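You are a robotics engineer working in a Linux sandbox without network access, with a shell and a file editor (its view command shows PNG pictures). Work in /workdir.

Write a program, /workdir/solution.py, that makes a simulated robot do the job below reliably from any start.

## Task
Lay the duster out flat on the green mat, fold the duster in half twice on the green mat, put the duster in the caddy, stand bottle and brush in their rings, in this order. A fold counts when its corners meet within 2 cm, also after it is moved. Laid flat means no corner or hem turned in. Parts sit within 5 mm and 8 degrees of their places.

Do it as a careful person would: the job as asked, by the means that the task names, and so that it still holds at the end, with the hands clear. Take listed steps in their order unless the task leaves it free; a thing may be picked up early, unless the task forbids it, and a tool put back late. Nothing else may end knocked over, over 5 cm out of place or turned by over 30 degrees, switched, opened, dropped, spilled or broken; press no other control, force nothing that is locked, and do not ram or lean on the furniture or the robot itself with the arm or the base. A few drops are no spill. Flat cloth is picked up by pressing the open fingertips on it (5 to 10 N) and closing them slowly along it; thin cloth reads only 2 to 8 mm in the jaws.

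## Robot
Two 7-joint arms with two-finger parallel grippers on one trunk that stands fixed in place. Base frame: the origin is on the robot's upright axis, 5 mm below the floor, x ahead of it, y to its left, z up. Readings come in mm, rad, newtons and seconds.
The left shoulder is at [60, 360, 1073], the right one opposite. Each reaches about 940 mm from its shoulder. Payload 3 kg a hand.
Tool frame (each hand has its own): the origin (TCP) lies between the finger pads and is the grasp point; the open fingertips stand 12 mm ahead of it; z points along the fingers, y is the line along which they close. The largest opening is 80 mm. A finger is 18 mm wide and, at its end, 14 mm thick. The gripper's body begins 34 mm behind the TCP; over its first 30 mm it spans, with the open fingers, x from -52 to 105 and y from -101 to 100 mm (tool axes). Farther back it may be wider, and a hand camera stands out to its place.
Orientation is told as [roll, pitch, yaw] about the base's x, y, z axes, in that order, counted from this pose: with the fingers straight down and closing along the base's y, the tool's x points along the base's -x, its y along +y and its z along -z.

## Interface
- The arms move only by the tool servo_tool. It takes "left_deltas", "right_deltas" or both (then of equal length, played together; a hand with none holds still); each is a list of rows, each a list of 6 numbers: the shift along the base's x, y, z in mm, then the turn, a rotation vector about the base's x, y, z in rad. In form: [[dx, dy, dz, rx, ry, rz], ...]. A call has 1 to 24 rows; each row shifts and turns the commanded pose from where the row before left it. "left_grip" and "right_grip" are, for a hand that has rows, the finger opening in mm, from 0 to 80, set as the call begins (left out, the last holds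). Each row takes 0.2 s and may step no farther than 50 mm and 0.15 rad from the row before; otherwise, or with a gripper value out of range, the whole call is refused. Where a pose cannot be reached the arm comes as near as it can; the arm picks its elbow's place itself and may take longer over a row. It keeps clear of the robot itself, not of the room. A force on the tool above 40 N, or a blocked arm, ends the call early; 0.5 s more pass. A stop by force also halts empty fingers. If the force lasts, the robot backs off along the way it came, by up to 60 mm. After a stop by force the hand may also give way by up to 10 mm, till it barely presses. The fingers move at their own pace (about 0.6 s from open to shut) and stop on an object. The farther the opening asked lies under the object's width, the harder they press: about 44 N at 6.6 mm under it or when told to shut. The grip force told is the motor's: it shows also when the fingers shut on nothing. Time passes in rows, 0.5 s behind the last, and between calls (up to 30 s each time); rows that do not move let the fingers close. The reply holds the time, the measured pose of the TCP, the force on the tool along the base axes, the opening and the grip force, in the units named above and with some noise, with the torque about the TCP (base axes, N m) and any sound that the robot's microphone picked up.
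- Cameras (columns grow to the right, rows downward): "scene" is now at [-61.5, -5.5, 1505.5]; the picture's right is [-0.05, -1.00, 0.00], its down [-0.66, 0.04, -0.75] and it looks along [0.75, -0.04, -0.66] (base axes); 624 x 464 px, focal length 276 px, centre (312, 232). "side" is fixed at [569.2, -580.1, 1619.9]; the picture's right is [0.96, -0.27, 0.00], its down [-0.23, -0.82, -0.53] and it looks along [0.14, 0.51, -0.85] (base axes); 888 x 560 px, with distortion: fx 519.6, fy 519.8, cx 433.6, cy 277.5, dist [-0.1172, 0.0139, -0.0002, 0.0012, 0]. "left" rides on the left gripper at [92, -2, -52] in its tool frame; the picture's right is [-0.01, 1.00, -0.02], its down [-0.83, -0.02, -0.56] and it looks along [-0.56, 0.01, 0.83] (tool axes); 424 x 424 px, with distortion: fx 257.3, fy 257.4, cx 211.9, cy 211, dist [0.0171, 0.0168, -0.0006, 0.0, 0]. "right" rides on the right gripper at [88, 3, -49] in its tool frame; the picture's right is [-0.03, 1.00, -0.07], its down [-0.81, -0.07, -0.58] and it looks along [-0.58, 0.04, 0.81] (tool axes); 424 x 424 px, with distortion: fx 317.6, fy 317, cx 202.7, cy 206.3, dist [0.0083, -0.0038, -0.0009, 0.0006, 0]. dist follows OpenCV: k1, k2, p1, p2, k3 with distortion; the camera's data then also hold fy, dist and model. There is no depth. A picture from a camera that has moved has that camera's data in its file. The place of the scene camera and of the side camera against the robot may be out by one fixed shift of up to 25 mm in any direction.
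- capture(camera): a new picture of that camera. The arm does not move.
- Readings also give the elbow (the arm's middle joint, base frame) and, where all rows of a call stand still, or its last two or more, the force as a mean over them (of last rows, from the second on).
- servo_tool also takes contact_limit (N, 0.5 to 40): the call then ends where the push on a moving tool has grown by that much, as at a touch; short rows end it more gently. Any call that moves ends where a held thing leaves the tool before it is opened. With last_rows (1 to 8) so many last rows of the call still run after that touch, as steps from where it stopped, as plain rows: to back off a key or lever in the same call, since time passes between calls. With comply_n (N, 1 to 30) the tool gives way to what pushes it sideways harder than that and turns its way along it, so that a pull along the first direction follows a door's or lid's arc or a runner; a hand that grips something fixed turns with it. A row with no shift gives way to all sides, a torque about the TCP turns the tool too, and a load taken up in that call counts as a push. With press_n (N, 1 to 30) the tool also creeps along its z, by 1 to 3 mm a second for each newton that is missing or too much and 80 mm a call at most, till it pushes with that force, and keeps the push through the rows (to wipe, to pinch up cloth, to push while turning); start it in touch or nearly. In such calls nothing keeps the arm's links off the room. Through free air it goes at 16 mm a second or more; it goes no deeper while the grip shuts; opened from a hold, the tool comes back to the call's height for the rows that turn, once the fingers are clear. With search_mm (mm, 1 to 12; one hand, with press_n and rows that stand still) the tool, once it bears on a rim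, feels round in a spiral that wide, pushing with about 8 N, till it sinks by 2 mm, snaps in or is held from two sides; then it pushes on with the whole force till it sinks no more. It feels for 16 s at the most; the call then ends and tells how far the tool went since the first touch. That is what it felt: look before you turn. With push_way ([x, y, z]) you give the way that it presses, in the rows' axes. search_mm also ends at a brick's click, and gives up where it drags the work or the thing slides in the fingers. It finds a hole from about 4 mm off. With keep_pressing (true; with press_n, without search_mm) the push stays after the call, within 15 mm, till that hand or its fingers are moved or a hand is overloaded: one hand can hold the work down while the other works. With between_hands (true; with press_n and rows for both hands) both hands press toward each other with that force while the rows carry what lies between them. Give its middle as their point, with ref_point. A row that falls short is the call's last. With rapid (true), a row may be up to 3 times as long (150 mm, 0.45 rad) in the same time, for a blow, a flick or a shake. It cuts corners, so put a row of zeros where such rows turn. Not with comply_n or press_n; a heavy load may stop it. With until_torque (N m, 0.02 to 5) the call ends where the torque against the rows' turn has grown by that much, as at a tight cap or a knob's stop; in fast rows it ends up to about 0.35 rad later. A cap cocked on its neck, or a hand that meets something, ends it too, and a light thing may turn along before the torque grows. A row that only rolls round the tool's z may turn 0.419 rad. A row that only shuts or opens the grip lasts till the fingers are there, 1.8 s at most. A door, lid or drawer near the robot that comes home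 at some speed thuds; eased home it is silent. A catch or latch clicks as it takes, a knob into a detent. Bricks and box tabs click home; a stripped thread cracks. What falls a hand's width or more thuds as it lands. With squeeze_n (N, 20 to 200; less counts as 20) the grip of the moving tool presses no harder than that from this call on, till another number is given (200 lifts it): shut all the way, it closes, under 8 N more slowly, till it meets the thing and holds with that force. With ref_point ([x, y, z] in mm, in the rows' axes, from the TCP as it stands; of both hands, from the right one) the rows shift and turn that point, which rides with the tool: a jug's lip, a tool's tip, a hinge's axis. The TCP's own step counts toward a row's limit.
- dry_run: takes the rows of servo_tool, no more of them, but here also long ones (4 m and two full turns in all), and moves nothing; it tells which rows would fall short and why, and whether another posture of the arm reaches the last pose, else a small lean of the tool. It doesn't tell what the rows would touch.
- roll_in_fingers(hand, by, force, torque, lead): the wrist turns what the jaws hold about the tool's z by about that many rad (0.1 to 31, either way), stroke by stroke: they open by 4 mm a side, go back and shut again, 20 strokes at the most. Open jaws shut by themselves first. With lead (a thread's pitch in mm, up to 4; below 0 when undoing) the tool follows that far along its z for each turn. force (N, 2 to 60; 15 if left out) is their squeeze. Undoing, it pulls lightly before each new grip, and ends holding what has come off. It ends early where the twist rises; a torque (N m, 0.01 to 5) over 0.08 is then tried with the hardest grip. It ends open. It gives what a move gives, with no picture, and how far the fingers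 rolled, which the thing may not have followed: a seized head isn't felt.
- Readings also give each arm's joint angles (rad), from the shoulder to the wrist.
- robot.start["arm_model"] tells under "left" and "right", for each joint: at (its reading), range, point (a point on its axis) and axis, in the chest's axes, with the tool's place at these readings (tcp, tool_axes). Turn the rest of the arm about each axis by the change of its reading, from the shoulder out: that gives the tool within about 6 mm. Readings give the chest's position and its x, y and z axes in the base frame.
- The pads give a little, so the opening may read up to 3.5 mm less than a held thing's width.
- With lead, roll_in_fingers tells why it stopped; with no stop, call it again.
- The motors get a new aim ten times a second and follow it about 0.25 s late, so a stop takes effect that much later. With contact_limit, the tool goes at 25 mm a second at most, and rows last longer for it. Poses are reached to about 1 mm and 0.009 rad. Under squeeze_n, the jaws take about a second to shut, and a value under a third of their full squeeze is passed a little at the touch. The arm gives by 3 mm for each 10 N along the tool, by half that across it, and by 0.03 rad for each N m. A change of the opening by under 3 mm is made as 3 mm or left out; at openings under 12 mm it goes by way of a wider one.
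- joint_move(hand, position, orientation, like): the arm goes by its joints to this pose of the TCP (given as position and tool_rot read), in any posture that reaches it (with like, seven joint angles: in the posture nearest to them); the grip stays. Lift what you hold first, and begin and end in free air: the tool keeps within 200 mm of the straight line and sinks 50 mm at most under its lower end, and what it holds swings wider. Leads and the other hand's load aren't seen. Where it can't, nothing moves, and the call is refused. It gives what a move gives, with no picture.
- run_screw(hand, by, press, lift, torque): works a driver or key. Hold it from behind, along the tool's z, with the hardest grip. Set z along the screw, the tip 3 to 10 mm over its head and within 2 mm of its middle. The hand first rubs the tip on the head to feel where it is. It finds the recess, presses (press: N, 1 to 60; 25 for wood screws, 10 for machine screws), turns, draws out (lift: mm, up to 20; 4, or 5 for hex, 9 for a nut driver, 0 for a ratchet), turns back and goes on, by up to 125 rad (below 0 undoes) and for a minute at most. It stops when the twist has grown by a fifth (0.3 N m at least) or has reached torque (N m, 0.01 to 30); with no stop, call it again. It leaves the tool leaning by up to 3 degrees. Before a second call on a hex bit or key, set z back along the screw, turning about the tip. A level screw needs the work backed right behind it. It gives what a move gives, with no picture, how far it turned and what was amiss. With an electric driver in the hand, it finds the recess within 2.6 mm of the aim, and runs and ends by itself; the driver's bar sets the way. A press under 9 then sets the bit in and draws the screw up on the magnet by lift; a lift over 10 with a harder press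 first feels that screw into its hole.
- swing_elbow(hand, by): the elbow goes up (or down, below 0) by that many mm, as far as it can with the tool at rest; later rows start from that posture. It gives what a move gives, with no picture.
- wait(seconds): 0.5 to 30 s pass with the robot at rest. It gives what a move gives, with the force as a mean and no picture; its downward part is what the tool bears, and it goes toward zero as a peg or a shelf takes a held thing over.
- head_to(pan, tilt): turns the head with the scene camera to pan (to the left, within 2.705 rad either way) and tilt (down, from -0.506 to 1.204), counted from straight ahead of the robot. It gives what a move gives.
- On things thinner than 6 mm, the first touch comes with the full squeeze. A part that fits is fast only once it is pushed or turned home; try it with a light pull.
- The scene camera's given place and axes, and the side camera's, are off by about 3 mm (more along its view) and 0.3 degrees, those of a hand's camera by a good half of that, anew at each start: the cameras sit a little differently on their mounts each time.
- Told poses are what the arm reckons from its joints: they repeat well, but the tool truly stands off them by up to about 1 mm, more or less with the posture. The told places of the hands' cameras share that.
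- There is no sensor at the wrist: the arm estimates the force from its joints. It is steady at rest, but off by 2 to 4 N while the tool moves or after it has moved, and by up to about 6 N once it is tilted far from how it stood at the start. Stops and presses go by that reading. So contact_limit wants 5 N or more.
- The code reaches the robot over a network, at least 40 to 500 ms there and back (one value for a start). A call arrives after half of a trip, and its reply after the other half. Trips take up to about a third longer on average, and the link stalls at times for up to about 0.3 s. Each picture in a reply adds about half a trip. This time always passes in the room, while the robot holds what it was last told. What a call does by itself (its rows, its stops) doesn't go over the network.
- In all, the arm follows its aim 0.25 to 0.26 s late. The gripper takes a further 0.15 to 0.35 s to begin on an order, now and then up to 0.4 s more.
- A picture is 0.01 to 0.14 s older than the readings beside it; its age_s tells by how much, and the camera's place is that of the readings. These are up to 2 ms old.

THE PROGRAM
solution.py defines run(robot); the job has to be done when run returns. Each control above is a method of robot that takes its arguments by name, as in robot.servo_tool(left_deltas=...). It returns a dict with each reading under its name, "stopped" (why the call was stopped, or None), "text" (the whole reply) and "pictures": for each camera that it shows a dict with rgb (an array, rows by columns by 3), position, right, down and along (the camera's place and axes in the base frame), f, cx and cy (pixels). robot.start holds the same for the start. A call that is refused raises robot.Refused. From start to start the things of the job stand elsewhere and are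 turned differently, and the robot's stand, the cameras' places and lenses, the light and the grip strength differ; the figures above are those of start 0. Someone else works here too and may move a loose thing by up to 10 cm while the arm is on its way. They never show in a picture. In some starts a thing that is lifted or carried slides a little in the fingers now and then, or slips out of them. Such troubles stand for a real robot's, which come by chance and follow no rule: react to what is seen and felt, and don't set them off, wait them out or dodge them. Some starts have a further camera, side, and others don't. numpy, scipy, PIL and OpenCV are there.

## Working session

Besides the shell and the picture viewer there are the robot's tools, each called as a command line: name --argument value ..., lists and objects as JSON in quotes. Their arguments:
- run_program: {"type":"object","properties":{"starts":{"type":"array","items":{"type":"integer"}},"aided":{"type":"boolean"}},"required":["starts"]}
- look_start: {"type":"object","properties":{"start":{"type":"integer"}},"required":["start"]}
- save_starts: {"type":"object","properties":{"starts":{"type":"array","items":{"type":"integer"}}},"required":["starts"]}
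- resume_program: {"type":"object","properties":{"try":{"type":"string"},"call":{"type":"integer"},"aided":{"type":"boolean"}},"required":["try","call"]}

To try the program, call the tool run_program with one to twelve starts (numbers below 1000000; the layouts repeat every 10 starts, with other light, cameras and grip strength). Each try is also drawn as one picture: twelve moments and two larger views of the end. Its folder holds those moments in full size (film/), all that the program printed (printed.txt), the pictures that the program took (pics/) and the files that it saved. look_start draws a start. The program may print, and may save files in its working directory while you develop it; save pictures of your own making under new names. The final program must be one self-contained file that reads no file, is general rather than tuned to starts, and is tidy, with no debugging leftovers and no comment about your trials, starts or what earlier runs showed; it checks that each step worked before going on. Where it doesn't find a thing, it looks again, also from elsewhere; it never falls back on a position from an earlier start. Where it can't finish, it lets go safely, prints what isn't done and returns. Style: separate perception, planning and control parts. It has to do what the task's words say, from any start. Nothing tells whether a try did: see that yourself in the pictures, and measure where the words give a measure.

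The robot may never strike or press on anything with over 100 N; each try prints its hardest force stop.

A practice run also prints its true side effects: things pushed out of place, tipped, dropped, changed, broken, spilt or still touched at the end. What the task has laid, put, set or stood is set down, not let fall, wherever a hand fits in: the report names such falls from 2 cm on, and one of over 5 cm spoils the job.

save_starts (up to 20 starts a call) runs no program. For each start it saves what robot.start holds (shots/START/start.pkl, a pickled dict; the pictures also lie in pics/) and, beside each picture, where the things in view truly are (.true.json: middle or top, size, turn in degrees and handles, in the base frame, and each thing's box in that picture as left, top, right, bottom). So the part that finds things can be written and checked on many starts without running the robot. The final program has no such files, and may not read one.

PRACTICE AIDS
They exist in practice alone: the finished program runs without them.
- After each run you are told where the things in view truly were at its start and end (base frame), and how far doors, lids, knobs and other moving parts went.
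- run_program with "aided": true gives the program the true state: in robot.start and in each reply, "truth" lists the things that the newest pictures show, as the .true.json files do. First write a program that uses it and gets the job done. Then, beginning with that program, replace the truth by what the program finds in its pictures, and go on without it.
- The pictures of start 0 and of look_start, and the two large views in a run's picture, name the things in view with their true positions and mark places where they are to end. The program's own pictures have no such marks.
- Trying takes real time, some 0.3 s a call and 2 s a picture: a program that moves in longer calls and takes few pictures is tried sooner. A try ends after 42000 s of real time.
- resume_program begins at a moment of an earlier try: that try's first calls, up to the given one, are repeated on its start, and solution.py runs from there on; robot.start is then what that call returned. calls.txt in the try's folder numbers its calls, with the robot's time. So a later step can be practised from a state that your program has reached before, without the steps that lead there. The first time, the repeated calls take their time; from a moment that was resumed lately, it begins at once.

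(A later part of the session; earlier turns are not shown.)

```bash
cd /workdir && wc -l src/*.py && cat src/p1_geometry.py && cat src/p2_perception.py
```

```text
  147 src/p1_geometry.py
  376 src/p2_perception.py
  370 src/p3_planning.py
  112 src/p4_control.py
  225 src/p5_job.py
 1230 total
"""Spread a duster on the mat, fold it twice, stow it in the caddy and stand bottle and brush in their rings.

Lengths are in mm and angles in rad. Once the table has been surveyed, everything is reckoned in the work
frame: origin in the middle of the mat, x away from the table's near edge, y to the left, z up.
"""
from collections import namedtuple
from contextlib import suppress
from itertools import product

import cv2
import numpy as np
from scipy.ndimage import map_coordinates
from scipy.optimize import least_squares
from scipy.spatial.distance import cdist
from scipy.spatial.transform import Rotation

HANDS = ("left", "right")
SIDE = {"left": 1.0, "right": -1.0}
AHEAD, LEFT, UP = np.eye(3)
FINGERS_DOWN = np.diag([-1.0, 1.0, -1.0])
FINGERTIP = 12.0
WIDE_OPEN = 80.0

USUAL_TABLE_HEIGHT = 750.0
DUSTER_SIDE = 319.0
LAYER = 4.0
CADDY_HALF = np.array([144.5, 105.0])
CADDY_TAPER = 2.5
CADDY_RIM = 35.0
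CADDY_FLOOR = 4.0
BAY_OFFSET = 40.0
RING_HEIGHT = 40.0
RING_OFFSET = np.array([103.0, 50.0])

Pose = namedtuple("Pose", "point axes")
Place = namedtuple("Place", "centre yaw")
Ring = namedtuple("Ring", "centre radius")
Caddy = namedtuple("Caddy", "centre yaw bay rings")
Table = namedtuple("Table", "edge mat_half")
Box = namedtuple("Box", "centre yaw half rounding top")
Tip = namedtuple("Tip", "point inward angle")
Plan = namedtuple("Plan", "hand poses postures score")
Pair = namedtuple("Pair", "plans score")
# outline: (height, radius) along the part that has the given colour; the grip is at grip_height.
Part = namedtuple("Part", "name colour outline height radius grip_height grip_width")

BOTTLE = Part("bottle", "blue", ((120, 12.3), (142, 13.5)), 142.0, 24.5, 132.0, 27.0)
BRUSH = Part("brush", "wood", ((30, 21), (46, 21), (54, 11), (68, 11), (78, 16.5), (89, 16), (95, 9)),
             96.0, 21.0, 82.0, 33.0)


class Setback(Exception):
    """A step did not go as planned."""


# ----------------------------------------------------------------------------------------------------------------
# Geometry
# ----------------------------------------------------------------------------------------------------------------

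def length(vector):
    return np.linalg.norm(vector, axis=-1)


def distance(points, others):
    return cdist(points, others).min()


def unit(vector):
    return np.asarray(vector, float) / max(length(vector), 1e-9)


def at(point, height=0.0):
    return np.array([point[0], point[1], height], float)


def heading(vector):
    return np.arctan2(vector[1], vector[0])


def towards(angle):
    return np.array([np.cos(angle), np.sin(angle)])


def wrap(angle, period=2 * np.pi):
    return (angle + period / 2) % period - period / 2


def spin(points, angle):
    """Turns points of the plane about its origin."""
    return np.asarray(points, float) @ np.array([towards(angle), towards(angle + np.pi / 2)])


def turn(axis, angle):
    return Rotation.from_rotvec(angle * unit(axis)).as_matrix()


def upright(yaw):
    """Fingers down and closing across the heading yaw, with the camera behind them."""
    return turn(UP, yaw) @ FINGERS_DOWN


def level_jaws(yaw, dip, skew, flip):
    """Jaws around a sheet that leaves them along the heading yaw, sloping down by dip.

    The fingers point skew to the left of that in the sheet's plane; flip (1 or -1) puts the camera left or right.
    """
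    return turn(UP, yaw) @ turn(LEFT, dip) @ turn(UP, skew) @ np.c_[flip * LEFT, flip * UP, AHEAD]


def shifted(pose, shift):
    return Pose(pose.point + shift, pose.axes)


def raised(pose, height):
    return shifted(pose, height * UP)


def box_points(xs, ys, zs):
    return np.array(np.meshgrid(xs, ys, zs), float).reshape(3, -1).T


def fit_line(points):
    """A point on the line through the points, and its direction."""
    dx, dy, x, y = cv2.fitLine(np.float32(points), cv2.DIST_HUBER, 0, 0.01, 0.01).ravel()
    return np.array([x, y], float), np.array([dx, dy], float)


def crossing(first, second):
    along = np.linalg.lstsq(np.c_[first[1], -second[1]], second[0] - first[0], rcond=None)[0][0]
    return first[0] + along * first[1]


def off_line(points, line):
    return (points - line[0]) @ spin(line[1], np.pi / 2)


class Frame:
    """A frame that is shifted against the robot's base and turned about the vertical."""

    def __init__(self, origin, yaw):
        self.origin, self.yaw, self.axes = np.asarray(origin, float), yaw, turn(UP, yaw)

    def from_base(self, point):
        return (np.asarray(point, float) - self.origin) @ self.axes

    def to_base(self, point):
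        return self.origin + self.axes @ point
# ----------------------------------------------------------------------------------------------------------------
# Perception
# ----------------------------------------------------------------------------------------------------------------

def table_white(rgb):
    """The colour that the pale table top has in this picture."""
    pixels = cv2.blur(np.float32(rgb), (5, 5)).reshape(-1, 3)
    pixels = pixels[pixels.max(axis=1) <= max(248, pixels.max(axis=1).min())]
    paleness = pixels.min(axis=1)
    return np.median(pixels[paleness >= np.percentile(paleness, 75)], axis=0) + 4


class View:
    """A picture with its camera. Blockers are point clouds whose hulls hide the scene."""

    def __init__(self, picture, frame, white, blockers=()):
        self.picture, self.white = picture, white
        self.eye = frame.from_base(picture["position"])
        self.axes = frame.axes.T @ np.c_[picture["right"], picture["down"], picture["along"]]
        self.rgb = cv2.GaussianBlur(np.float32(picture["rgb"]), (0, 0), 0.6)
        self.free = np.ones(self.rgb.shape[:2], np.uint8)
        for points in blockers:
            cv2.fillConvexPoly(self.free, cv2.convexHull(np.int32(self.pixels(points))), 0)

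    def pixels(self, points):
        picture = self.picture
        local = (points - self.eye) @ self.axes
        depth = np.maximum(local[..., 2], 1.0)
        x, y = local[..., 0] / depth, local[..., 1] / depth
        k1, k2, p1, p2, k3 = picture.get("dist", np.zeros(5))
        r2 = np.minimum(x * x + y * y, 3.0)
        scale = 1 + r2 * (k1 + r2 * (k2 + r2 * k3))
        column = x * scale + 2 * p1 * x * y + p2 * (r2 + 2 * x * x)
        row = y * scale + 2 * p2 * x * y + p1 * (r2 + 2 * y * y)
        return np.stack([picture["f"] * column + picture["cx"],
                         picture.get("fy", picture["f"]) * row + picture["cy"]], axis=-1).clip(-5000, 5000)


class Chart:
    """A view redrawn on a level plane, as log colour ratios against the table top. Rows run along x."""

    def __init__(self, view, centre, half, height, cell=1.0):
        self.view, self.height, self.cell = view, height, cell
        self.corner = np.asarray(centre, float)[:2] - half
        xs, ys = (np.arange(0, 2 * h, cell) for h in np.broadcast_to(half, 2))
        self.grid = self.corner + np.stack(np.meshgrid(xs, ys, indexing="ij"), axis=-1)
        pixels = np.float32(view.pixels(np.dstack([self.grid, np.full(self.grid.shape[:2], height)])))
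        self.seen = cv2.remap(view.free, pixels, None, cv2.INTER_NEAREST) > 0
        rgb = cv2.remap(view.rgb, pixels, None, cv2.INTER_LINEAR, borderMode=cv2.BORDER_REPLICATE)
        self.rgb = rgb  #D
        red, green, blue = np.log((rgb + 4) / view.white).transpose(2, 0, 1)
        self.redness, self.yellowness, self.light = red - green, green - blue, (red + green) / 2

    def mask(self, colour):
        red, yellow = self.redness, self.yellowness
        return self.seen & {
            "green": (red < -0.16) & (yellow > 0.3 * red - 0.03),
            "yellow": (yellow > 0.36) & (yellow > 1.8 * red) & (red > -0.16),
            "red": (red > 0.2) & (yellow < 0.55 * red + 0.05),
            "blue": (red < -0.25) & (yellow < -0.15),
            "wood": (red > 0.05) & (yellow > 0.03) & (red + yellow > 0.2) & (yellow < 0.8),
        }[colour]

    def morph(self, mask, operation, radius):
        size = 2 * max(1, round(radius / self.cell)) + 1
        disc = cv2.getStructuringElement(cv2.MORPH_ELLIPSE, (size, size))
        return cv2.morphologyEx(np.uint8(mask), operation, disc) > 0

    def outlines(self, mask, least_area):
        """Outer borders of the mask's patches, the largest first."""
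        contours = cv2.findContours(np.uint8(mask), cv2.RETR_EXTERNAL, cv2.CHAIN_APPROX_NONE)[0]
        borders = [self.corner + self.cell * contour[:, 0, ::-1] for contour in contours]
        return sorted((border for border in borders if area(border) >= least_area), key=area, reverse=True)

    def inside(self, polygon):
        cells = np.int32(np.round((polygon - self.corner) / self.cell))[:, ::-1]
        return cv2.fillPoly(np.zeros(self.seen.shape, np.uint8), [np.ascontiguousarray(cells)], 1) > 0

    def sample(self, layer, points):
        return map_coordinates(np.float32(layer), np.moveaxis((points - self.corner) / self.cell, -1, 0), order=1)

    def in_sight(self, points):
        """Which of the points lie clear of the picture's border and of the fingers."""
        return self.sample(self.morph(np.pad(self.seen[1:-1, 1:-1], 1), cv2.MORPH_ERODE, 3), points) > 0.5

    def scale(self, height):
        """How much larger than life the chart draws what lies at that height."""
        return (self.view.eye[2] - self.height) / (self.view.eye[2] - height)

    def drawn(self, points, height):
        """Where the chart draws points that lie at that height."""
        return self.view.eye[:2] + (points - self.view.eye[:2]) * self.scale(height)


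def area(polygon):
    return cv2.contourArea(np.float32(polygon))


def bounding_box(points):
    """The tightest rectangle: its place, turned by 45 degrees at most, and its half sizes."""
    (x, y), _, degrees = cv2.minAreaRect(np.float32(points))
    yaw = wrap(np.radians(degrees), np.pi / 2)
    return Place(np.array([x, y]), yaw), np.ptp(spin(points, -yaw), axis=0) / 2


def rectangle(place, half):
    return place.centre + spin(np.array([[-1, 1], [1, 1], [1, -1], [-1, -1]]) * half, place.yaw)


def spot_patch(view, colour, centre, half, height, least_area):
    """The middle of the largest patch of that colour, or None."""
    chart = Chart(view, centre, half, height, cell=3.0)
    borders = chart.outlines(chart.morph(chart.mask(colour), cv2.MORPH_CLOSE, 6), least_area)
    return bounding_box(borders[0])[0].centre if borders else None


def mat_height(views, centre):
    """The height at which two views draw the mat alike."""
    def mismatch(height, layer, cell):
        first, second = (Chart(view, centre, 240.0, height, cell) for view in views)
        mat = first.morph(first.mask("green") | second.mask("green"), cv2.MORPH_DILATE, 4)
        shared = mat & first.seen & second.seen
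        if shared.sum() < 200:
            return np.inf
        difference = (getattr(first, layer) - getattr(second, layer))[shared]
        return np.abs(difference - np.median(difference)).mean()

    rough = min(np.arange(-120.0, 121.0, 6.0), key=lambda height: mismatch(height, "redness", 4.0))
    return min(rough + np.arange(-8.0, 8.1, 0.5), key=lambda height: mismatch(height, "light", 2.0))


def find_mat(views, centre, height):
    """The mat's place and half sizes, or None."""
    charts = [Chart(view, centre, 340.0, height) for view in views]
    green = np.any([chart.mask("green") for chart in charts], axis=0)
    green = charts[0].morph(charts[0].morph(green, cv2.MORPH_CLOSE, 3), cv2.MORPH_OPEN, 3)
    borders = charts[0].outlines(green, 50000)
    return bounding_box(borders[0]) if borders else None


def find_table_edge(view, mat_half):
    """The x of the table's near edge, which runs along the mat's, or None."""
    chart = Chart(view, (-mat_half[0] - 66, 0), np.array([60.0, mat_half[1]]), 0.0, cell=0.5)
    steps = sum(np.abs(layer[4:] - layer[:-4]) for layer in (chart.light, chart.redness, chart.yellowness))
    profile = np.median(steps * (chart.seen[4:] & chart.seen[:-4]), axis=1)
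    profile -= np.median(profile)
    if profile.max() < 0.02:
        return None
    row = np.flatnonzero(profile > 0.6 * profile.max())[-1]
    rows = np.arange(max(0, row - 8), row + 1)
    return np.average(chart.grid[rows + 2, 0, 0], weights=profile[rows].clip(0) ** 2)


def find_ring(chart, near):
    """The bright circular rim close to that point, and how clearly it shows."""
    spokes = towards(np.linspace(0, 2 * np.pi, 40, endpoint=False)).T
    radii = np.arange(20.0, 38.1, 0.5)
    for reach, step in ((10.0, 1.0), (1.0, 0.25)):
        centres = near + box_points(*[np.arange(-reach, reach + 0.01, step)] * 2, [0])[:, :2]
        light = chart.sample(chart.light, centres[:, None, None] + radii[:, None, None] * spokes)
        ridge = (2 * light[:, 7:-7] - light[:, :-14] - light[:, 14:]).clip(-0.4, 0.4).mean(axis=2)
        best, size = np.unravel_index(ridge.argmax(), ridge.shape)
        near = centres[best]
    return Ring(near, radii[size + 7]), ridge.max()


def fit_caddy(view, near):
    """The place of the caddy's rim, with the yaw along its long side, or None."""
    chart = Chart(view, near, 300.0, CADDY_RIM)
    borders = chart.outlines(chart.morph(chart.mask("yellow"), cv2.MORPH_CLOSE, 2), 25000)
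    if not borders:
        return None
    border = borders[0][chart.in_sight(borders[0])][::2]
    core = chart.outlines(chart.morph(chart.inside(borders[0]), cv2.MORPH_OPEN, 30), 20000)
    if not core or len(border) < 150:
        return None

    def misfit(guess):
        points, eye = (spin(p - guess[:2], -guess[2]) for p in (border, view.eye[:2]))
        rim = np.array([-CADDY_HALF, CADDY_HALF])
        foot = eye + (rim - CADDY_TAPER * np.sign(rim) - eye) * chart.scale(0.0)
        return np.maximum(np.minimum(rim, foot)[0] - points, points - np.maximum(rim, foot)[1]).max(axis=1)

    box = bounding_box(core[0])[0]
    fit = min((least_squares(misfit, [*box.centre, box.yaw + quarter], loss="cauchy", f_scale=2.0,
                             x_scale=[1, 1, 0.01]) for quarter in (0, np.pi / 2)), key=lambda f: f.cost)
    return Place(fit.x[:2], fit.x[2]) if np.mean(np.abs(fit.fun) < 4) > 0.6 else None


def find_caddy(view, near, known=None):
    """The caddy with its bay and its rings, the wider ring first, or None. Its yaw points from bay to rings."""
    place = fit_caddy(view, near)
    if place is None:
        return None
    centre, yaw = place
    if known:
        change = wrap(yaw - known.yaw, np.pi)
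        yaw = known.yaw + change
        rings = [Ring(centre + spin(ring.centre - known.centre, change), ring.radius) for ring in known.rings]
    else:
        tops = Chart(view, centre, 200.0, RING_HEIGHT, cell=0.7)
        ends = {end: [find_ring(tops, centre + spin(RING_OFFSET * (1, side), end)) for side in (-1, 1)]
                for end in (yaw, yaw + np.pi)}
        yaw = max(ends, key=lambda end: sum(clarity for _, clarity in ends[end]))
        rings = sorted((ring for ring, _ in ends[yaw]), key=lambda ring: -ring.radius)
    return Caddy(centre, yaw, centre - BAY_OFFSET * towards(yaw), rings)


def caddy_shadow(chart, caddy, margin):
    """The cells in which the chart draws the caddy."""
    corners = np.vstack([chart.drawn(rectangle(caddy, CADDY_HALF + margin), z) for z in (0.0, RING_HEIGHT)])
    return chart.inside(cv2.convexHull(np.float32(corners))[:, 0])


def caddy_strayed(view, caddy):
    """Whether the view shows some of the caddy beside its known place."""
    chart = Chart(view, caddy.centre, 280.0, CADDY_RIM / 2, cell=2.0)
    stray = chart.mask("yellow") & ~caddy_shadow(chart, caddy, 10) & (chart.light > -1.6)
    return bool(chart.outlines(chart.morph(stray, cv2.MORPH_OPEN, 4), 1200))


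def find_part(view, part, near, reach, caddy=None):
    """Where the part stands upright within reach of that point and outside the given caddy, or None."""
    knots = np.array(part.outline, float)
    heights = np.linspace(knots[0, 0], knots[-1, 0], 24)
    radii = np.interp(heights, *knots.T)
    chart = Chart(view, near, reach + 60.0, heights.mean(), cell=0.7)
    mask = chart.mask(part.colour)
    if caddy is not None:
        chart.seen &= ~caddy_shadow(chart, caddy, 3)
    fits = []
    for border in chart.outlines(chart.morph(mask & chart.seen, cv2.MORPH_OPEN, 3), 1.6 * radii.max() ** 2)[:6]:
        points = border[chart.in_sight(border)]
        if len(points) < 50 or area(border) > 6000:
            continue

        def misfit(centre, points=points):
            slices = chart.drawn(centre, heights[:, None])
            return (length(points[:, None] - slices) - radii * chart.scale(heights)).min(axis=1)

        fit = least_squares(misfit, border.mean(axis=0), loss="cauchy", f_scale=1.0)
        fits.append((np.mean(np.abs(fit.fun) < 1.8), tuple(fit.x)))
    log("part", part.name, [(round(s, 2), np.array(c)) for s, c in fits])  #D
    return np.array(max(fits)[1]) if fits and max(fits)[0] > 0.6 else None


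def duster_mask(chart, table):
    """The red checks, and the pale ones between them. Beyond the table, deeper reds belong to other things."""
    red, on_table = chart.mask("red"), chart.grid[..., 0] > table.edge + 5
    if (red & on_table).any():
        depth = chart.redness - chart.light
        foreign = depth > np.percentile(depth[red & on_table], 92) + 0.2
        red &= on_table | ~chart.morph(foreign, cv2.MORPH_DILATE, 2)
    red = chart.morph(red, cv2.MORPH_OPEN, 2) & (chart.grid[..., 0] > table.edge - 60)
    on_mat = (np.abs(chart.grid - chart.drawn(np.zeros(2), 0.0)) < table.mat_half * chart.scale(0.0) - 7).all(axis=2)
    pale = on_mat & chart.seen & ~chart.mask("green") & ~chart.morph(chart.mask("yellow"), cv2.MORPH_DILATE, 4)
    pale = chart.morph(pale, cv2.MORPH_OPEN, 3) & chart.morph(red, cv2.MORPH_DILATE, 24)
    return chart.morph(red | pale, cv2.MORPH_CLOSE, 15)


def find_duster(views, table, near, half, height):
    """The outline on which all the views agree, a point to each mm, or None."""
    charts = [Chart(view, near, half, height) for view in views]
    masks = [duster_mask(chart, table) for chart in charts]
    agreed = np.all([mask | ~chart.seen for mask, chart in zip(masks, charts)], axis=0) & np.any(masks, axis=0)
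    borders = charts[0].outlines(agreed, 6000)
    show(charts, borders[:1])  #D
    if not borders:
        return None
    ring = np.vstack([borders[0][::3], borders[0][:1]])
    run = np.r_[0, np.cumsum(length(np.diff(ring, axis=0)))]
    return np.stack([np.interp(np.arange(0, run[-1]), run, part) for part in ring.T], axis=1)


def find_corner(view, table, near, outward, height):
    """The duster's corner that lies close to that point and faces outward, or None."""
    chart = Chart(view, near, 80.0, height, cell=0.5)
    cloth = duster_mask(chart, table) & chart.seen & (length(chart.grid - near) < 45)
    if not cloth.any():
        return None
    points = chart.grid[cloth]
    reach = points @ unit(outward)
    corner = points[reach > reach.max() - 2].mean(axis=0) + 2 * unit(outward)
    show([chart], [corner + box_points(np.arange(-3, 4), np.arange(-3, 4), [0])[:, :2] / 2], "c")  #D
    return corner if length(corner - near) < 42 and chart.in_sight(corner[None])[0] else None


def find_far_hem(view, table, near, height):
    """The x of the hem that runs across, close to that point, with the mat beyond it; or None."""
    chart = Chart(view, near, np.array([40.0, 70.0]), height)
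    cloth = duster_mask(chart, table) & chart.seen
    mat = chart.morph(chart.mask("green"), cv2.MORPH_CLOSE, 2) & ~cloth
    border = cloth[:-6] & cloth[2:-4] & ~cloth[3:-3] & mat[6:]
    show([chart], [np.repeat(chart.grid[3:-3][border], 3, axis=0)], "c")  #D
    return np.median(chart.grid[3:-3, :, 0][border]) if border.sum() > 25 else None


def middle(outline):
    moments = cv2.moments(np.float32(outline))
    return np.array([moments["m10"], moments["m01"]]) / moments["m00"]


def near_hem(outline, y):
    """The outline's point nearest to the robot at that y."""
    aside = np.abs(outline[:, 1] - y)
    return np.array([outline[aside < aside.min() + 14, 0].min(), y])


def find_tips(outline, arm=22):
    """The pointed places of an outline."""
    before, after = (np.roll(outline, shift, axis=0) - outline for shift in (arm, -arm))
    angles = np.arccos(((before * after).sum(axis=1) / (length(before) * length(after))).clip(-1, 1))
    sharpest = np.min([np.roll(angles, shift) for shift in range(-arm, arm + 1)], axis=0)
    tips = [Tip(outline[k], unit(before[k] + after[k]), angles[k])
            for k in np.flatnonzero((angles == sharpest) & (angles < 2.8))]
    return [tip for tip in tips
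            if cv2.pointPolygonTest(np.float32(outline), tuple(tip.point + 6 * tip.inward), False) > 0]


def four_tips(outline):
    """The corners of the largest quadrilateral in the outline: near left, far left, far right, near right.

    A duster that lies askew is taken to be turned anticlockwise.
    """
    hull = cv2.convexHull(np.float32(outline[::2]))[:, 0].astype(float)
    spans = hull - hull[:, None]
    areas = np.einsum("ijx,ikx->ijk", spin(spans, np.pi / 2), spans)
    first, third = np.unravel_index(np.ptp(areas, axis=2).argmax(), areas.shape[:2])
    points = hull[[first, areas[first, third].argmax(), third, areas[first, third].argmin()]]
    return min((np.roll(points, k, axis=0) for k in range(4)), key=lambda corners: abs(square_yaw(corners) - 0.4))


def square_yaw(corners):
    sides = np.roll(corners, -1, axis=0) - corners
    return heading(sum(spin(side, k * np.pi / 2) for k, side in enumerate(sides)))


def fit_square(outline):
    """The place of the spread-out duster that shares the most of its border with the outline."""
    fits = []
    for yaw in np.radians(np.arange(-45, 45, 1.5)):
        points = spin(outline, -yaw)
        low, high = np.percentile(points, [4, 96], axis=0) + np.array([[0.5], [-0.5]]) * DUSTER_SIDE
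        for centre in box_points(*zip(low, high), [0])[:, :2]:
            beyond = np.abs(points - centre).max(axis=1) - DUSTER_SIDE / 2
            fits.append((np.exp(-(beyond / 7) ** 2).sum() - (beyond > 15).sum(), Place(spin(centre, yaw), yaw)))
    return max(fits, key=lambda fit: fit[0])[1]


class Quad:
    """Four straight sides fitted to an outline. The corners run near left, far left, far right, near right."""

    def __init__(self, outline):
        self.outline = outline
        self.corners = rectangle(*bounding_box(outline))
        for _ in range(2):
            lines = [self.fit_side(start, end) for start, end in zip(self.corners, np.roll(self.corners, -1, axis=0))]
            self.corners = np.array([crossing(lines[k - 1], lines[k]) for k in range(4)])
        self.sides = length(np.roll(self.corners, -1, axis=0) - self.corners)
        self.centre, self.yaw = self.corners.mean(axis=0), square_yaw(self.corners)
        self.bluntness = cdist(self.corners, outline).min(axis=1)
        self.raggedness = np.abs([off_line(outline, line) for line in lines]).min(axis=0).max()

    def fit_side(self, start, end):
        line = start, unit(end - start)
        share = (self.outline - start) @ line[1] / max(length(end - start), 1.0)
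        close = (np.abs(share - 0.5) < 0.4) & (np.abs(off_line(self.outline, line)) < 45)
        return fit_line(self.outline[close]) if close.sum() > 20 else line


def lies_flat(quad, table):
    """Whether the outline is the whole square. A pale corner does not show against the bare table."""
    off_mat = (np.abs(quad.corners) > table.mat_half - 8).any(axis=1)
    diagonals = length(quad.corners[:2] - quad.corners[2:])
    return (quad.sides.min() > 0.93 * DUSTER_SIDE and area(quad.outline) > 0.93 * DUSTER_SIDE ** 2
            and np.ptp(diagonals) < 28 and (quad.bluntness < 14 + 10 * off_mat).all() and quad.raggedness < 17)
```

```bash
cd /workdir && cat src/p3_planning.py
```

```text
# ----------------------------------------------------------------------------------------------------------------
# Planning
# ----------------------------------------------------------------------------------------------------------------

TIP_INSET = 13.0
TUG_REACH = 900.0
SPLAY = 0.2
SCOOP_DIP = 0.72
SCOOP_LIP = 17.4
SCOOP_HEIGHT = 38.0
SCOOP_POSES = 4
PART_LIFT = 65.0
SIGHT_OFFSET = np.array([-15.0, 0.0, -95.0])
COMPASS = np.arange(16) * np.pi / 8
SKEWS = np.linspace(-0.8, 0.8, 9)

# Paths as (x, z) or (x, z, dip of the jaws), x counted from the table's edge, the far hem or the bay's middle.
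FIRST_ARC = ((-292, 52, 0.85), (-258, 98, 1.1), (-195, 132, 1.3), (-120, 128, 1.5), (-58, 76, 1.6), (-26, 28, 1.9))
SECOND_ARC = ((-280, 55, 0.85), (-246, 100, 1.2), (-190, 130, 1.5), (-120, 126, 1.7), (-62, 84, 1.6), (-36, 42, 1.9))
HOIST = ((10, 82, 0.72), (55, 142, 0.72), (75, 192, 0.97))
LAY = ((55, 194, 0.97), (55, 139, 0.97), (15, 126, 0.87), (-15, 104, 0.82), (-35, 79, 0.82), (-42, 56, 0.82))

# How cloth of one, two and four layers is taken: it overhangs the table, the jaws come in at the height under and
# bite that far past the hem, read at least thickness when shut, follow the path and open to release.
Ply = namedtuple("Ply", "height overhang under bite thickness path release")
SHEET = Ply(LAYER, 30.0, -4.0, 17.0, 1.0, FIRST_ARC, 30.0)
STRIP = Ply(2 * LAYER, 40.0, 2.0, 26.0, 4.0, SECOND_ARC, 40.0)
STACK = Ply(4 * LAYER, 42.0, 10.0, 26.0, 7.0, LAY, 44.0)

PALM = np.vstack([
    box_points([-22, 0, 22], np.linspace(-101, 101, 11), [-36]),
    box_points([-32, 32], np.linspace(-101, 101, 5), [-70, -95]),
    box_points([-52], [-30, 0, 30], [-50, -90]),
    box_points([75, 106], [-18, 18], [-34, -68]),
    [at(radius * towards(angle), height) for angle in np.arange(12) * np.pi / 6
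     for height, radius in ((-110, 46), (-160, 50), (-210, 56), (-280, 56))],
])


def finger_shapes(opening):
    """A cloud of points around each finger, in the tool's frame."""
    pad = opening / 2
    finger = np.vstack([box_points([-12, 12], [pad - 2, pad + 18], [-12, 14]),
                        box_points([-12, 12], [pad + 5, pad + 50], [-45])])
    return [finger, finger * (1, -1, 1)]


def held_at(pose, shape):
    return pose.point + shape @ pose.axes.T


def gap(points, box):
    beside = length((np.abs(spin(points[:, :2] - box.centre, -box.yaw)) - box.half).clip(0)) - box.rounding
    return np.maximum(beside, points[:, 2] - box.top).min()


def between(start, goal):
    """Centres on the way from one place to the other, and how far each is turned from the first."""
    count = 4 + int(abs(goal.yaw - start.yaw) / 0.5)
    return np.linspace(start.centre, goal.centre, count), np.linspace(0, goal.yaw - start.yaw, count)


def drawn_along(corners, index, goals):
    """Where the four corners come to lie when one is drawn to each of the goals, as the cloth does not stretch."""
    moved = np.tile(np.roll(corners, -index, axis=0), (len(goals), 1, 1))
    for share in np.linspace(0.25, 1, 4):
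        moved[:, 0] = corners[index] + share * (goals - corners[index])
        for lead, follower in ((0, 1), (0, 3), (0, 2), (1, 2), (3, 2)):
            span = moved[:, follower] - moved[:, lead]
            taut = DUSTER_SIDE * (1.0 if (follower - lead) % 2 else np.sqrt(2))
            moved[:, follower] -= span * (1 - taut / np.maximum(length(span), taut))[:, None]
    return np.roll(moved, index, axis=1)


def disorder(corners, targets):
    """How far sets of four corners are from their targets, and from spanning the whole square."""
    spans, wanted = (length(points[..., None, :] - points[..., None, :, :]) for points in (corners, targets))
    return ((corners - targets) ** 2).sum(axis=(-1, -2)) + ((wanted - spans).clip(0) ** 2).sum(axis=(-1, -2))


def best_plan(lay_out, choices, good_enough=np.inf):
    """The best of the plans that lay_out makes for the choices, or the first that is good enough."""
    plans = []
    for choice in choices:
        with suppress(Setback):
            plans.append(lay_out(choice))
            if plans[-1].score >= good_enough:
                break
    if not plans:
        raise Setback("no hand has a clear way")
    return max(plans, key=lambda plan: plan.score)


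class Arm:
    """Kinematics of one arm, for many postures at once. The elbow stays up and the wrist unflipped."""

    SEEDS = np.array([[0.0, 0.4, 0.0, 1.8, twist, 1.1, roll] for twist in (0.0, -1.6, 1.6) for roll in (-2.4, 0.8)])

    def __init__(self, model, chest, frame):
        self.reference = np.array(model["at"], float)
        self.low, self.high = np.array(model["range"], float).T
        self.low[[2, 3, 5]], self.high[2] = (-1.2, 0.5, 0.0), 1.2
        self.pivots = frame.from_base(np.add(model["point"], chest))
        self.hinges = np.array([unit(axis) for axis in model["axis"]]) @ frame.axes
        self.tool = Pose(frame.from_base(np.add(model["tcp"], chest)),
                         frame.axes.T @ Rotation.from_matrix(np.transpose(model["tool_axes"])).as_matrix())
        self.shoulder, elbow, wrist = self.pivots[[1, 3, 5]]
        self.span = length(elbow - self.shoulder) + length(wrist - elbow)
        self.wrist = (self.tool.point - wrist) @ self.tool.axes

    def bearing(self, point):
        return heading(point[:2] - self.shoulder[:2])

    def leaned(self, point, wanted):
        """The wanted axes for the tool at that point, leaning outward no more than the reach demands."""
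        for lean in np.arange(0.0, 1.2, 0.04):
            axes = turn(at(towards(self.bearing(point) - np.pi / 2)), lean) @ wanted
            reach = (point - self.shoulder) @ axes
            if np.hypot(length(reach[:2]) - length(self.wrist[:2]), reach[2] - self.wrist[2]) < self.span - 16:
                break
        return axes

    def forward(self, angles):
        """The tool's poses, and the joints' places and axes."""
        axes, shift = np.tile(np.eye(3), (len(angles), 1, 1)), np.zeros((len(angles), 3))
        pivots, hinges = [], []
        for pivot, hinge, change in zip(self.pivots, self.hinges, (angles - self.reference).T):
            pivots.append(axes @ pivot + shift)
            hinges.append(axes @ hinge)
            axes = axes @ Rotation.from_rotvec(change[:, None] * hinge).as_matrix()
            shift = pivots[-1] - axes @ pivot
        return Pose(axes @ self.tool.point + shift, axes @ self.tool.axes), np.stack(pivots, 1), np.stack(hinges, 1)

    def solve(self, goal, angles, rounds):
        """Postures for the goal poses, and how far they keep from the joints' limits (below 0: out of reach)."""
        for step in range(rounds):
            tool, pivots, hinges = self.forward(angles)
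            twist = Rotation.from_matrix(goal.axes @ tool.axes.transpose(0, 2, 1)).as_rotvec()
            error = np.hstack([(goal.point - tool.point) / 300, twist])
            effect = np.concatenate([np.cross(hinges, tool.point[:, None] - pivots) / 300, hinges], axis=2)
            ease = (self.low + 0.5 - angles).clip(0) - (angles - self.high + 0.5).clip(0)
            ease[:, 2] -= 0.3 * angles[:, 2]
            ease *= 0.4 * (step < rounds - 4)
            rest = (error - np.einsum("njk,nj->nk", effect, ease))[..., None]
            damped = effect.transpose(0, 2, 1) @ effect + 0.002 * np.eye(6)
            change = ease + (effect @ np.linalg.solve(damped, rest))[..., 0]
            change /= np.maximum(1, 2 * np.abs(change).max(axis=1, keepdims=True))
            angles = (angles + change).clip(self.low, self.high)
        return angles, np.minimum(angles - self.low, self.high - angles).min(axis=1) - 20 * length(error)

    def trace(self, paths):
        """For each of the equally long paths: the least margin along it, and its postures."""
        count = len(self.SEEDS)
        angles, postures, margin = np.tile(self.SEEDS, (len(paths), 1)), [], np.inf
        for poses in zip(*paths):
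            goal = Pose(*(np.repeat(part, count, axis=0) for part in zip(*poses)))
            angles, spare = self.solve(goal, angles, 9 if postures else 20)
            postures.append(angles)
            margin = np.minimum(margin, spare)
        best = margin.reshape(-1, count).argmax(axis=1) + count * np.arange(len(paths))
        return margin[best], np.stack(postures, axis=1)[best]

    def limbs(self, postures):
        """Points along the forearm and the wrist, for each posture."""
        pivots = self.forward(postures)[1]
        return np.concatenate([np.linspace(pivots[:, 3], pivots[:, 5], 8, axis=1), pivots[:, 6:]], axis=1)


class Planner:
    """Lays out the hands' paths within the arms' reach and clear of the table and the things on it."""

    def __init__(self, arms, edge):
        self.arms, self.edge, self.things = arms, edge, {}
        self.table = Box(np.array([edge + 2000, 0]), 0.0, 2000.0, 0.0, 0.0)

    def note_caddy(self, caddy):
        """The caddy is three walls and a block that holds the rings."""
        far, side = CADDY_HALF - 8
        pieces = (((-far, 0), (0, side)), ((0, side), (far, 0)), ((0, -side), (far, 0)), ((far - 36, 0), (36, side)))
        self.things["caddy"] = [Box(caddy.centre + spin(offset, caddy.yaw), caddy.yaw, half, 9.0, CADDY_RIM + 1)
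                                for offset, half in pieces]

    def note_part(self, part, centre):
        self.things[part.name] = [Box(centre, 0.0, 0.0, part.radius, part.height - 24),
                                  Box(centre, 0.0, 0.0, part.grip_width / 2, part.height + CADDY_FLOOR)]

    def clearance(self, pose, opening):
        palm = held_at(pose, PALM)
        hand = np.vstack([palm] + [held_at(pose, finger) for finger in finger_shapes(opening)])
        return min([gap(palm, self.table)] + [gap(hand, box) for thing in self.things.values() for box in thing])

    def rank(self, hand, options, opening):
        """Plans for those of the (cost, poses) options that are in reach and clear, the best first."""
        margins, postures = self.arms[hand].trace([poses for _, poses in options])
        plans = []
        for (cost, poses), margin, angles in zip(options, margins, postures):
            room = min(self.clearance(pose, opening) for pose in poses) if margin > 0.02 else 0
            if room > 1:
                plans.append(Plan(hand, poses, angles, 2 * min(margin, 0.35) + min(room, 15) / 20 - cost))
        if not plans:
            log("no plan", hand, margins.max())  #D
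            raise Setback(f"the {hand} hand has no clear way")
        return sorted(plans, key=lambda plan: -plan.score)

    def choose(self, hand, options, opening=WIDE_OPEN):
        return self.rank(hand, options, opening)[0]

    def choose_pair(self, options, opening):
        """The best plans for both hands at once that keep the palms and the forearms apart."""
        ranked = [[(plan, [held_at(pose, PALM) for pose in plan.poses], self.arms[hand].limbs(plan.postures))
                   for plan in self.rank(hand, options[hand], opening)[:16]] for hand in HANDS]
        pairs = []
        for (left, left_palms, left_limbs), (right, right_palms, right_limbs) in product(*ranked):
            room = min(min(map(distance, left_palms, right_palms)) - 50,
                       min(map(distance, left_limbs, right_limbs)) - 190,
                       min(map(distance, left_limbs, right_palms)) - 130,
                       min(map(distance, left_palms, right_limbs)) - 130)
            if room > 0:
                score = 0.7 * min(left.score, right.score) + 0.3 * max(left.score, right.score)
                pairs.append(Pair([right, left], score - max(0, 40 - room) / 100))
        if not pairs:
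            raise Setback("the hands would be in each other's way")
        return max(pairs, key=lambda pair: pair.score)

    def transit(self, hand, angles, goal, posture):
        """Poses that lead from the present angles to the goal and its posture, over whatever stands between."""
        shares = np.linspace(0, 1, 3 + int(np.abs(posture - angles).max() / 0.35))
        tool = self.arms[hand].forward(angles + shares[:, None] * (posture - angles))[0]
        tool.point[:, 2] = np.maximum(tool.point[:, 2], np.interp(shares, [0, 1], tool.point[[0, -1], 2]))
        poses = []
        for pose in map(Pose, tool.point[1:-1], tool.axes[1:-1]):
            while self.clearance(pose, WIDE_OPEN) < 45 or pose.point[2] < 100:
                pose = raised(pose, 10)
            poses.append(pose)
        return poses + [goal]

    def lookout(self, hand, camera, target, half, slant=(0.0, 0.0)):
        """A pose whose camera takes in half around the target, beside the fingers.

        The slant is the wanted sideways shift of the camera for each mm of its height.
        """
        mount, focal = camera
        bearing = self.arms[hand].bearing(target)
        aim = mount.axes @ unit([0, -35, focal])
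        options = []
        for back in np.arange(0.0, 1.0, 0.12):
            away = unit(at(np.asarray(slant) - back * towards(bearing), 1.0))
            for swing in (0.0, -0.4, 0.4, -0.8, 0.8, -1.4, 1.4, -2.0, 2.0):
                axes = upright(bearing + swing)
                axes = turn(np.cross(away, axes @ aim), np.arccos(-away @ axes @ aim)) @ axes
                eye = target + away * half * focal / 175
                options.append((back + 0.05 * abs(swing), [Pose(eye - axes @ mount.point, axes)]))
        return self.choose(hand, options)

    def rest(self, hand):
        """A pose out of the other hand's way and out of the head camera's sight."""
        arm, other = self.arms[hand], self.arms["left" if hand == "right" else "right"]
        outward = heading(arm.shoulder - other.shoulder) - SIDE[hand] * 1.45
        return self.choose(hand, [(0, [Pose(arm.shoulder + at(340 * towards(outward), 20), upright(outward))])])

    def touching(self, hand, point, yaw, splay):
        """The pose whose shut fingertips rest on the cloth at that spot, the wrist leaning to the left by splay."""
        axes = self.arms[hand].leaned(at(point, LAYER + FINGERTIP), turn(AHEAD, -splay) @ upright(yaw))
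        return Pose(at(point, LAYER + np.abs(axes[2, :2]) @ (9, 14)) - FINGERTIP * axes[:, 2], axes)

    def strokes(self, hand, spots, turns, yaws, splay=0.0):
        """Options that go over the first spot, then to each spot, turned that far from one of the (cost, yaw)."""
        options = []
        for cost, yaw in yaws:
            poses = [self.touching(hand, spot, yaw + angle, splay) for spot, angle in zip(spots, turns)]
            twist = abs(wrap(yaw + np.mean(turns) - self.arms[hand].bearing(spots[0])))
            lean = max(1 + pose.axes[2, 2] for pose in poses)
            options.append((cost + 0.05 * twist + lean, [raised(poses[0], 80)] + poses))
        return options

    def stroke_pair(self, spots, turns):
        """Both hands stroke along their spots with shut fingers, the wrists leaning apart."""
        yaws = [(0.0, yaw) for yaw in COMPASS]
        return self.choose_pair({hand: self.strokes(hand, spots[hand], turns, yaws, SIDE[hand] * SPLAY)
                                 for hand in HANDS}, 0.0)

    def tug(self, tip, goal, inward, insets):
        """Shut fingers press on the cloth that far within the tip, and draw the tip to the goal, facing that way."""
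        yaws = [(0.25 * np.sin(yaw) ** 2, heading(tip.inward) + yaw) for yaw in COMPASS]
        turns = np.linspace(0, wrap(heading(inward) - heading(tip.inward)), 6)

        def lay_out(choice):
            short, inset, hand = choice
            spots = np.linspace(tip.point + inset * tip.inward, goal + inset * inward - (short, 0), 6)
            spots[:, 0] = spots[:, 0].clip(self.edge + 12)
            plan = self.choose(hand, self.strokes(hand, spots, turns, yaws), 0.0)
            return plan._replace(score=plan.score - (short + inset - TIP_INSET) / 100)

        return best_plan(lay_out, product((0, 15, 30, 45, 60, 80, 100, 130), insets, HANDS[::-1]), 0.0)

    def next_tugs(self, corners, targets):
        """For each corner the goal that does most to bring all four to their targets, as (index, goal), best first."""
        shifts = box_points(*[np.arange(-120.0, 121.0, 6.0)] * 2, [0])[:, :2]
        choices = []
        for index, target in enumerate(targets):
            goals = target + shifts
            away = np.min([length(goals - arm.shoulder[:2]) for arm in self.arms.values()], axis=0)
            goals = goals[(goals[:, 0] > self.edge + 4) & (goals[:, 1] < targets[:, 1].max() + 15) & (away < TUG_REACH)]
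            if len(goals):
                remains = disorder(drawn_along(corners, index, goals), targets)
                choices.append((remains.min(), index, goals[remains.argmin()]))
        return [choice[1:] for choice in sorted(choices)]

    def shift_pack(self, start, goal):
        """One wide open hand presses on the middle of the folded cloth and takes it to the goal."""
        centres, turns = between(start, goal)
        yaws = [(0.0, start.yaw), (0.0, start.yaw + np.pi)]
        return best_plan(lambda hand: self.choose(hand, self.strokes(hand, centres, turns, yaws)), HANDS[::-1], 0.9)

    def haul(self, corners, goals):
        """Both hands draw the single layer by its two near corners."""
        return self.stroke_pair({hand: np.linspace(corner, goal, 4) + (48, -32 * SIDE[hand])
                                 for hand, corner, goal in zip(HANDS, corners, goals)}, np.zeros(4))

    def scoop(self, hem, ply, axes):
        """Down before the table's edge, in under that spot of the overhanging hem, and up to the grip."""
        x = min(hem[0] + ply.bite, self.edge - 7) + SCOOP_LIP
        return [Pose(np.array([x + back, hem[1], z]), axes)
                for back, z in ((-65, 110), (-60, ply.under), (0, ply.under), (0, SCOOP_HEIGHT))]

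    def folds(self, hem, far_hem, ply):
        """Options that scoop up a spot of the hem and take it over to that spot of the far hem."""
        options = []
        for lift, steepest, skew, flip in product((0, 9, 18), (1.9, 1.7, 1.5, 1.3), SKEWS, (1, -1)):
            arc = [*ply.path[:-1], np.add(ply.path[-1], (-0.5 * lift, lift, 0))]
            poses = self.scoop(hem, ply, level_jaws(0.0, SCOOP_DIP, skew, flip)) + [
                Pose(at(far_hem + (x, 0), z), level_jaws(0.0, min(dip, steepest), skew, flip)) for x, z, dip in arc]
            options.append((0.8 * skew ** 2 - 0.8 * steepest + 0.03 * lift, poses))
        return options

    def fold_sheet(self, hems, far):
        """Both hands take their spots of the hem over to the far hem, which they first draw to x = far or nearer."""
        def lay_out(x):
            options = {hand: self.folds(hem, np.array([x, hem[1]]), SHEET) for hand, hem in hems.items()}
            plans, score = self.choose_pair(options, SHEET.release)
            return Pair(plans, score - 0.04 * (far - x))

        return best_plan(lay_out, far - np.array([0, 10, 25, 40]), 2.3)

    def stow(self, hand, hem, bay, taken=None):
        """Scoops the stack up, carries it hanging and lays it into the bay from the back to the front."""
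        options = []
        for skew, flip in product(SKEWS, (1, -1)):
            poses = self.scoop(hem, STACK, level_jaws(0.0, SCOOP_DIP, skew, flip))
            if taken is None or np.allclose(poses[0].axes, taken.poses[0].axes):
                poses += [Pose(np.array([self.edge + x, hem[1], z]), level_jaws(0.0, dip, skew, flip))
                          for x, z, dip in HOIST]
                poses += [Pose(at(bay.centre + x * towards(bay.yaw), z), level_jaws(bay.yaw, dip, skew, flip))
                          for x, z, dip in LAY]
                options.append((0.8 * skew ** 2, poses))
        return self.choose(hand, options, STACK.release)

    def stand(self, hand, part, spot, ring):
        """Sighting over the part and over the ring, then the grip at each, with the camera beyond the fingers."""
        options = []
        for lean, *swings in box_points(np.arange(0.35, 1.0, 0.15), np.arange(-2, 3) * 0.5, np.arange(-4, 5) * 0.3):
            grips = [Pose(at(point, part.grip_height + floor),
                          turn(UP, self.arms[hand].bearing(point) + swing) @ turn(LEFT, -lean) @ upright(np.pi))
                     for point, floor, swing in zip((spot, ring), (0.0, CADDY_FLOOR), swings)]
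            sights = [Pose(at(grip.point, height) + grip.axes @ SIGHT_OFFSET, grip.axes)
                      for grip, height in zip(grips, (part.grip_height, RING_HEIGHT + 30))]
            lifts = [raised(grip, PART_LIFT) for grip in grips]
            options.append((abs(lean - 0.5) + 0.2 * np.abs(swings).sum(),
                            [sights[1], sights[0], grips[0], lifts[0], lifts[1], grips[1]]))
        return self.choose(hand, options)
```

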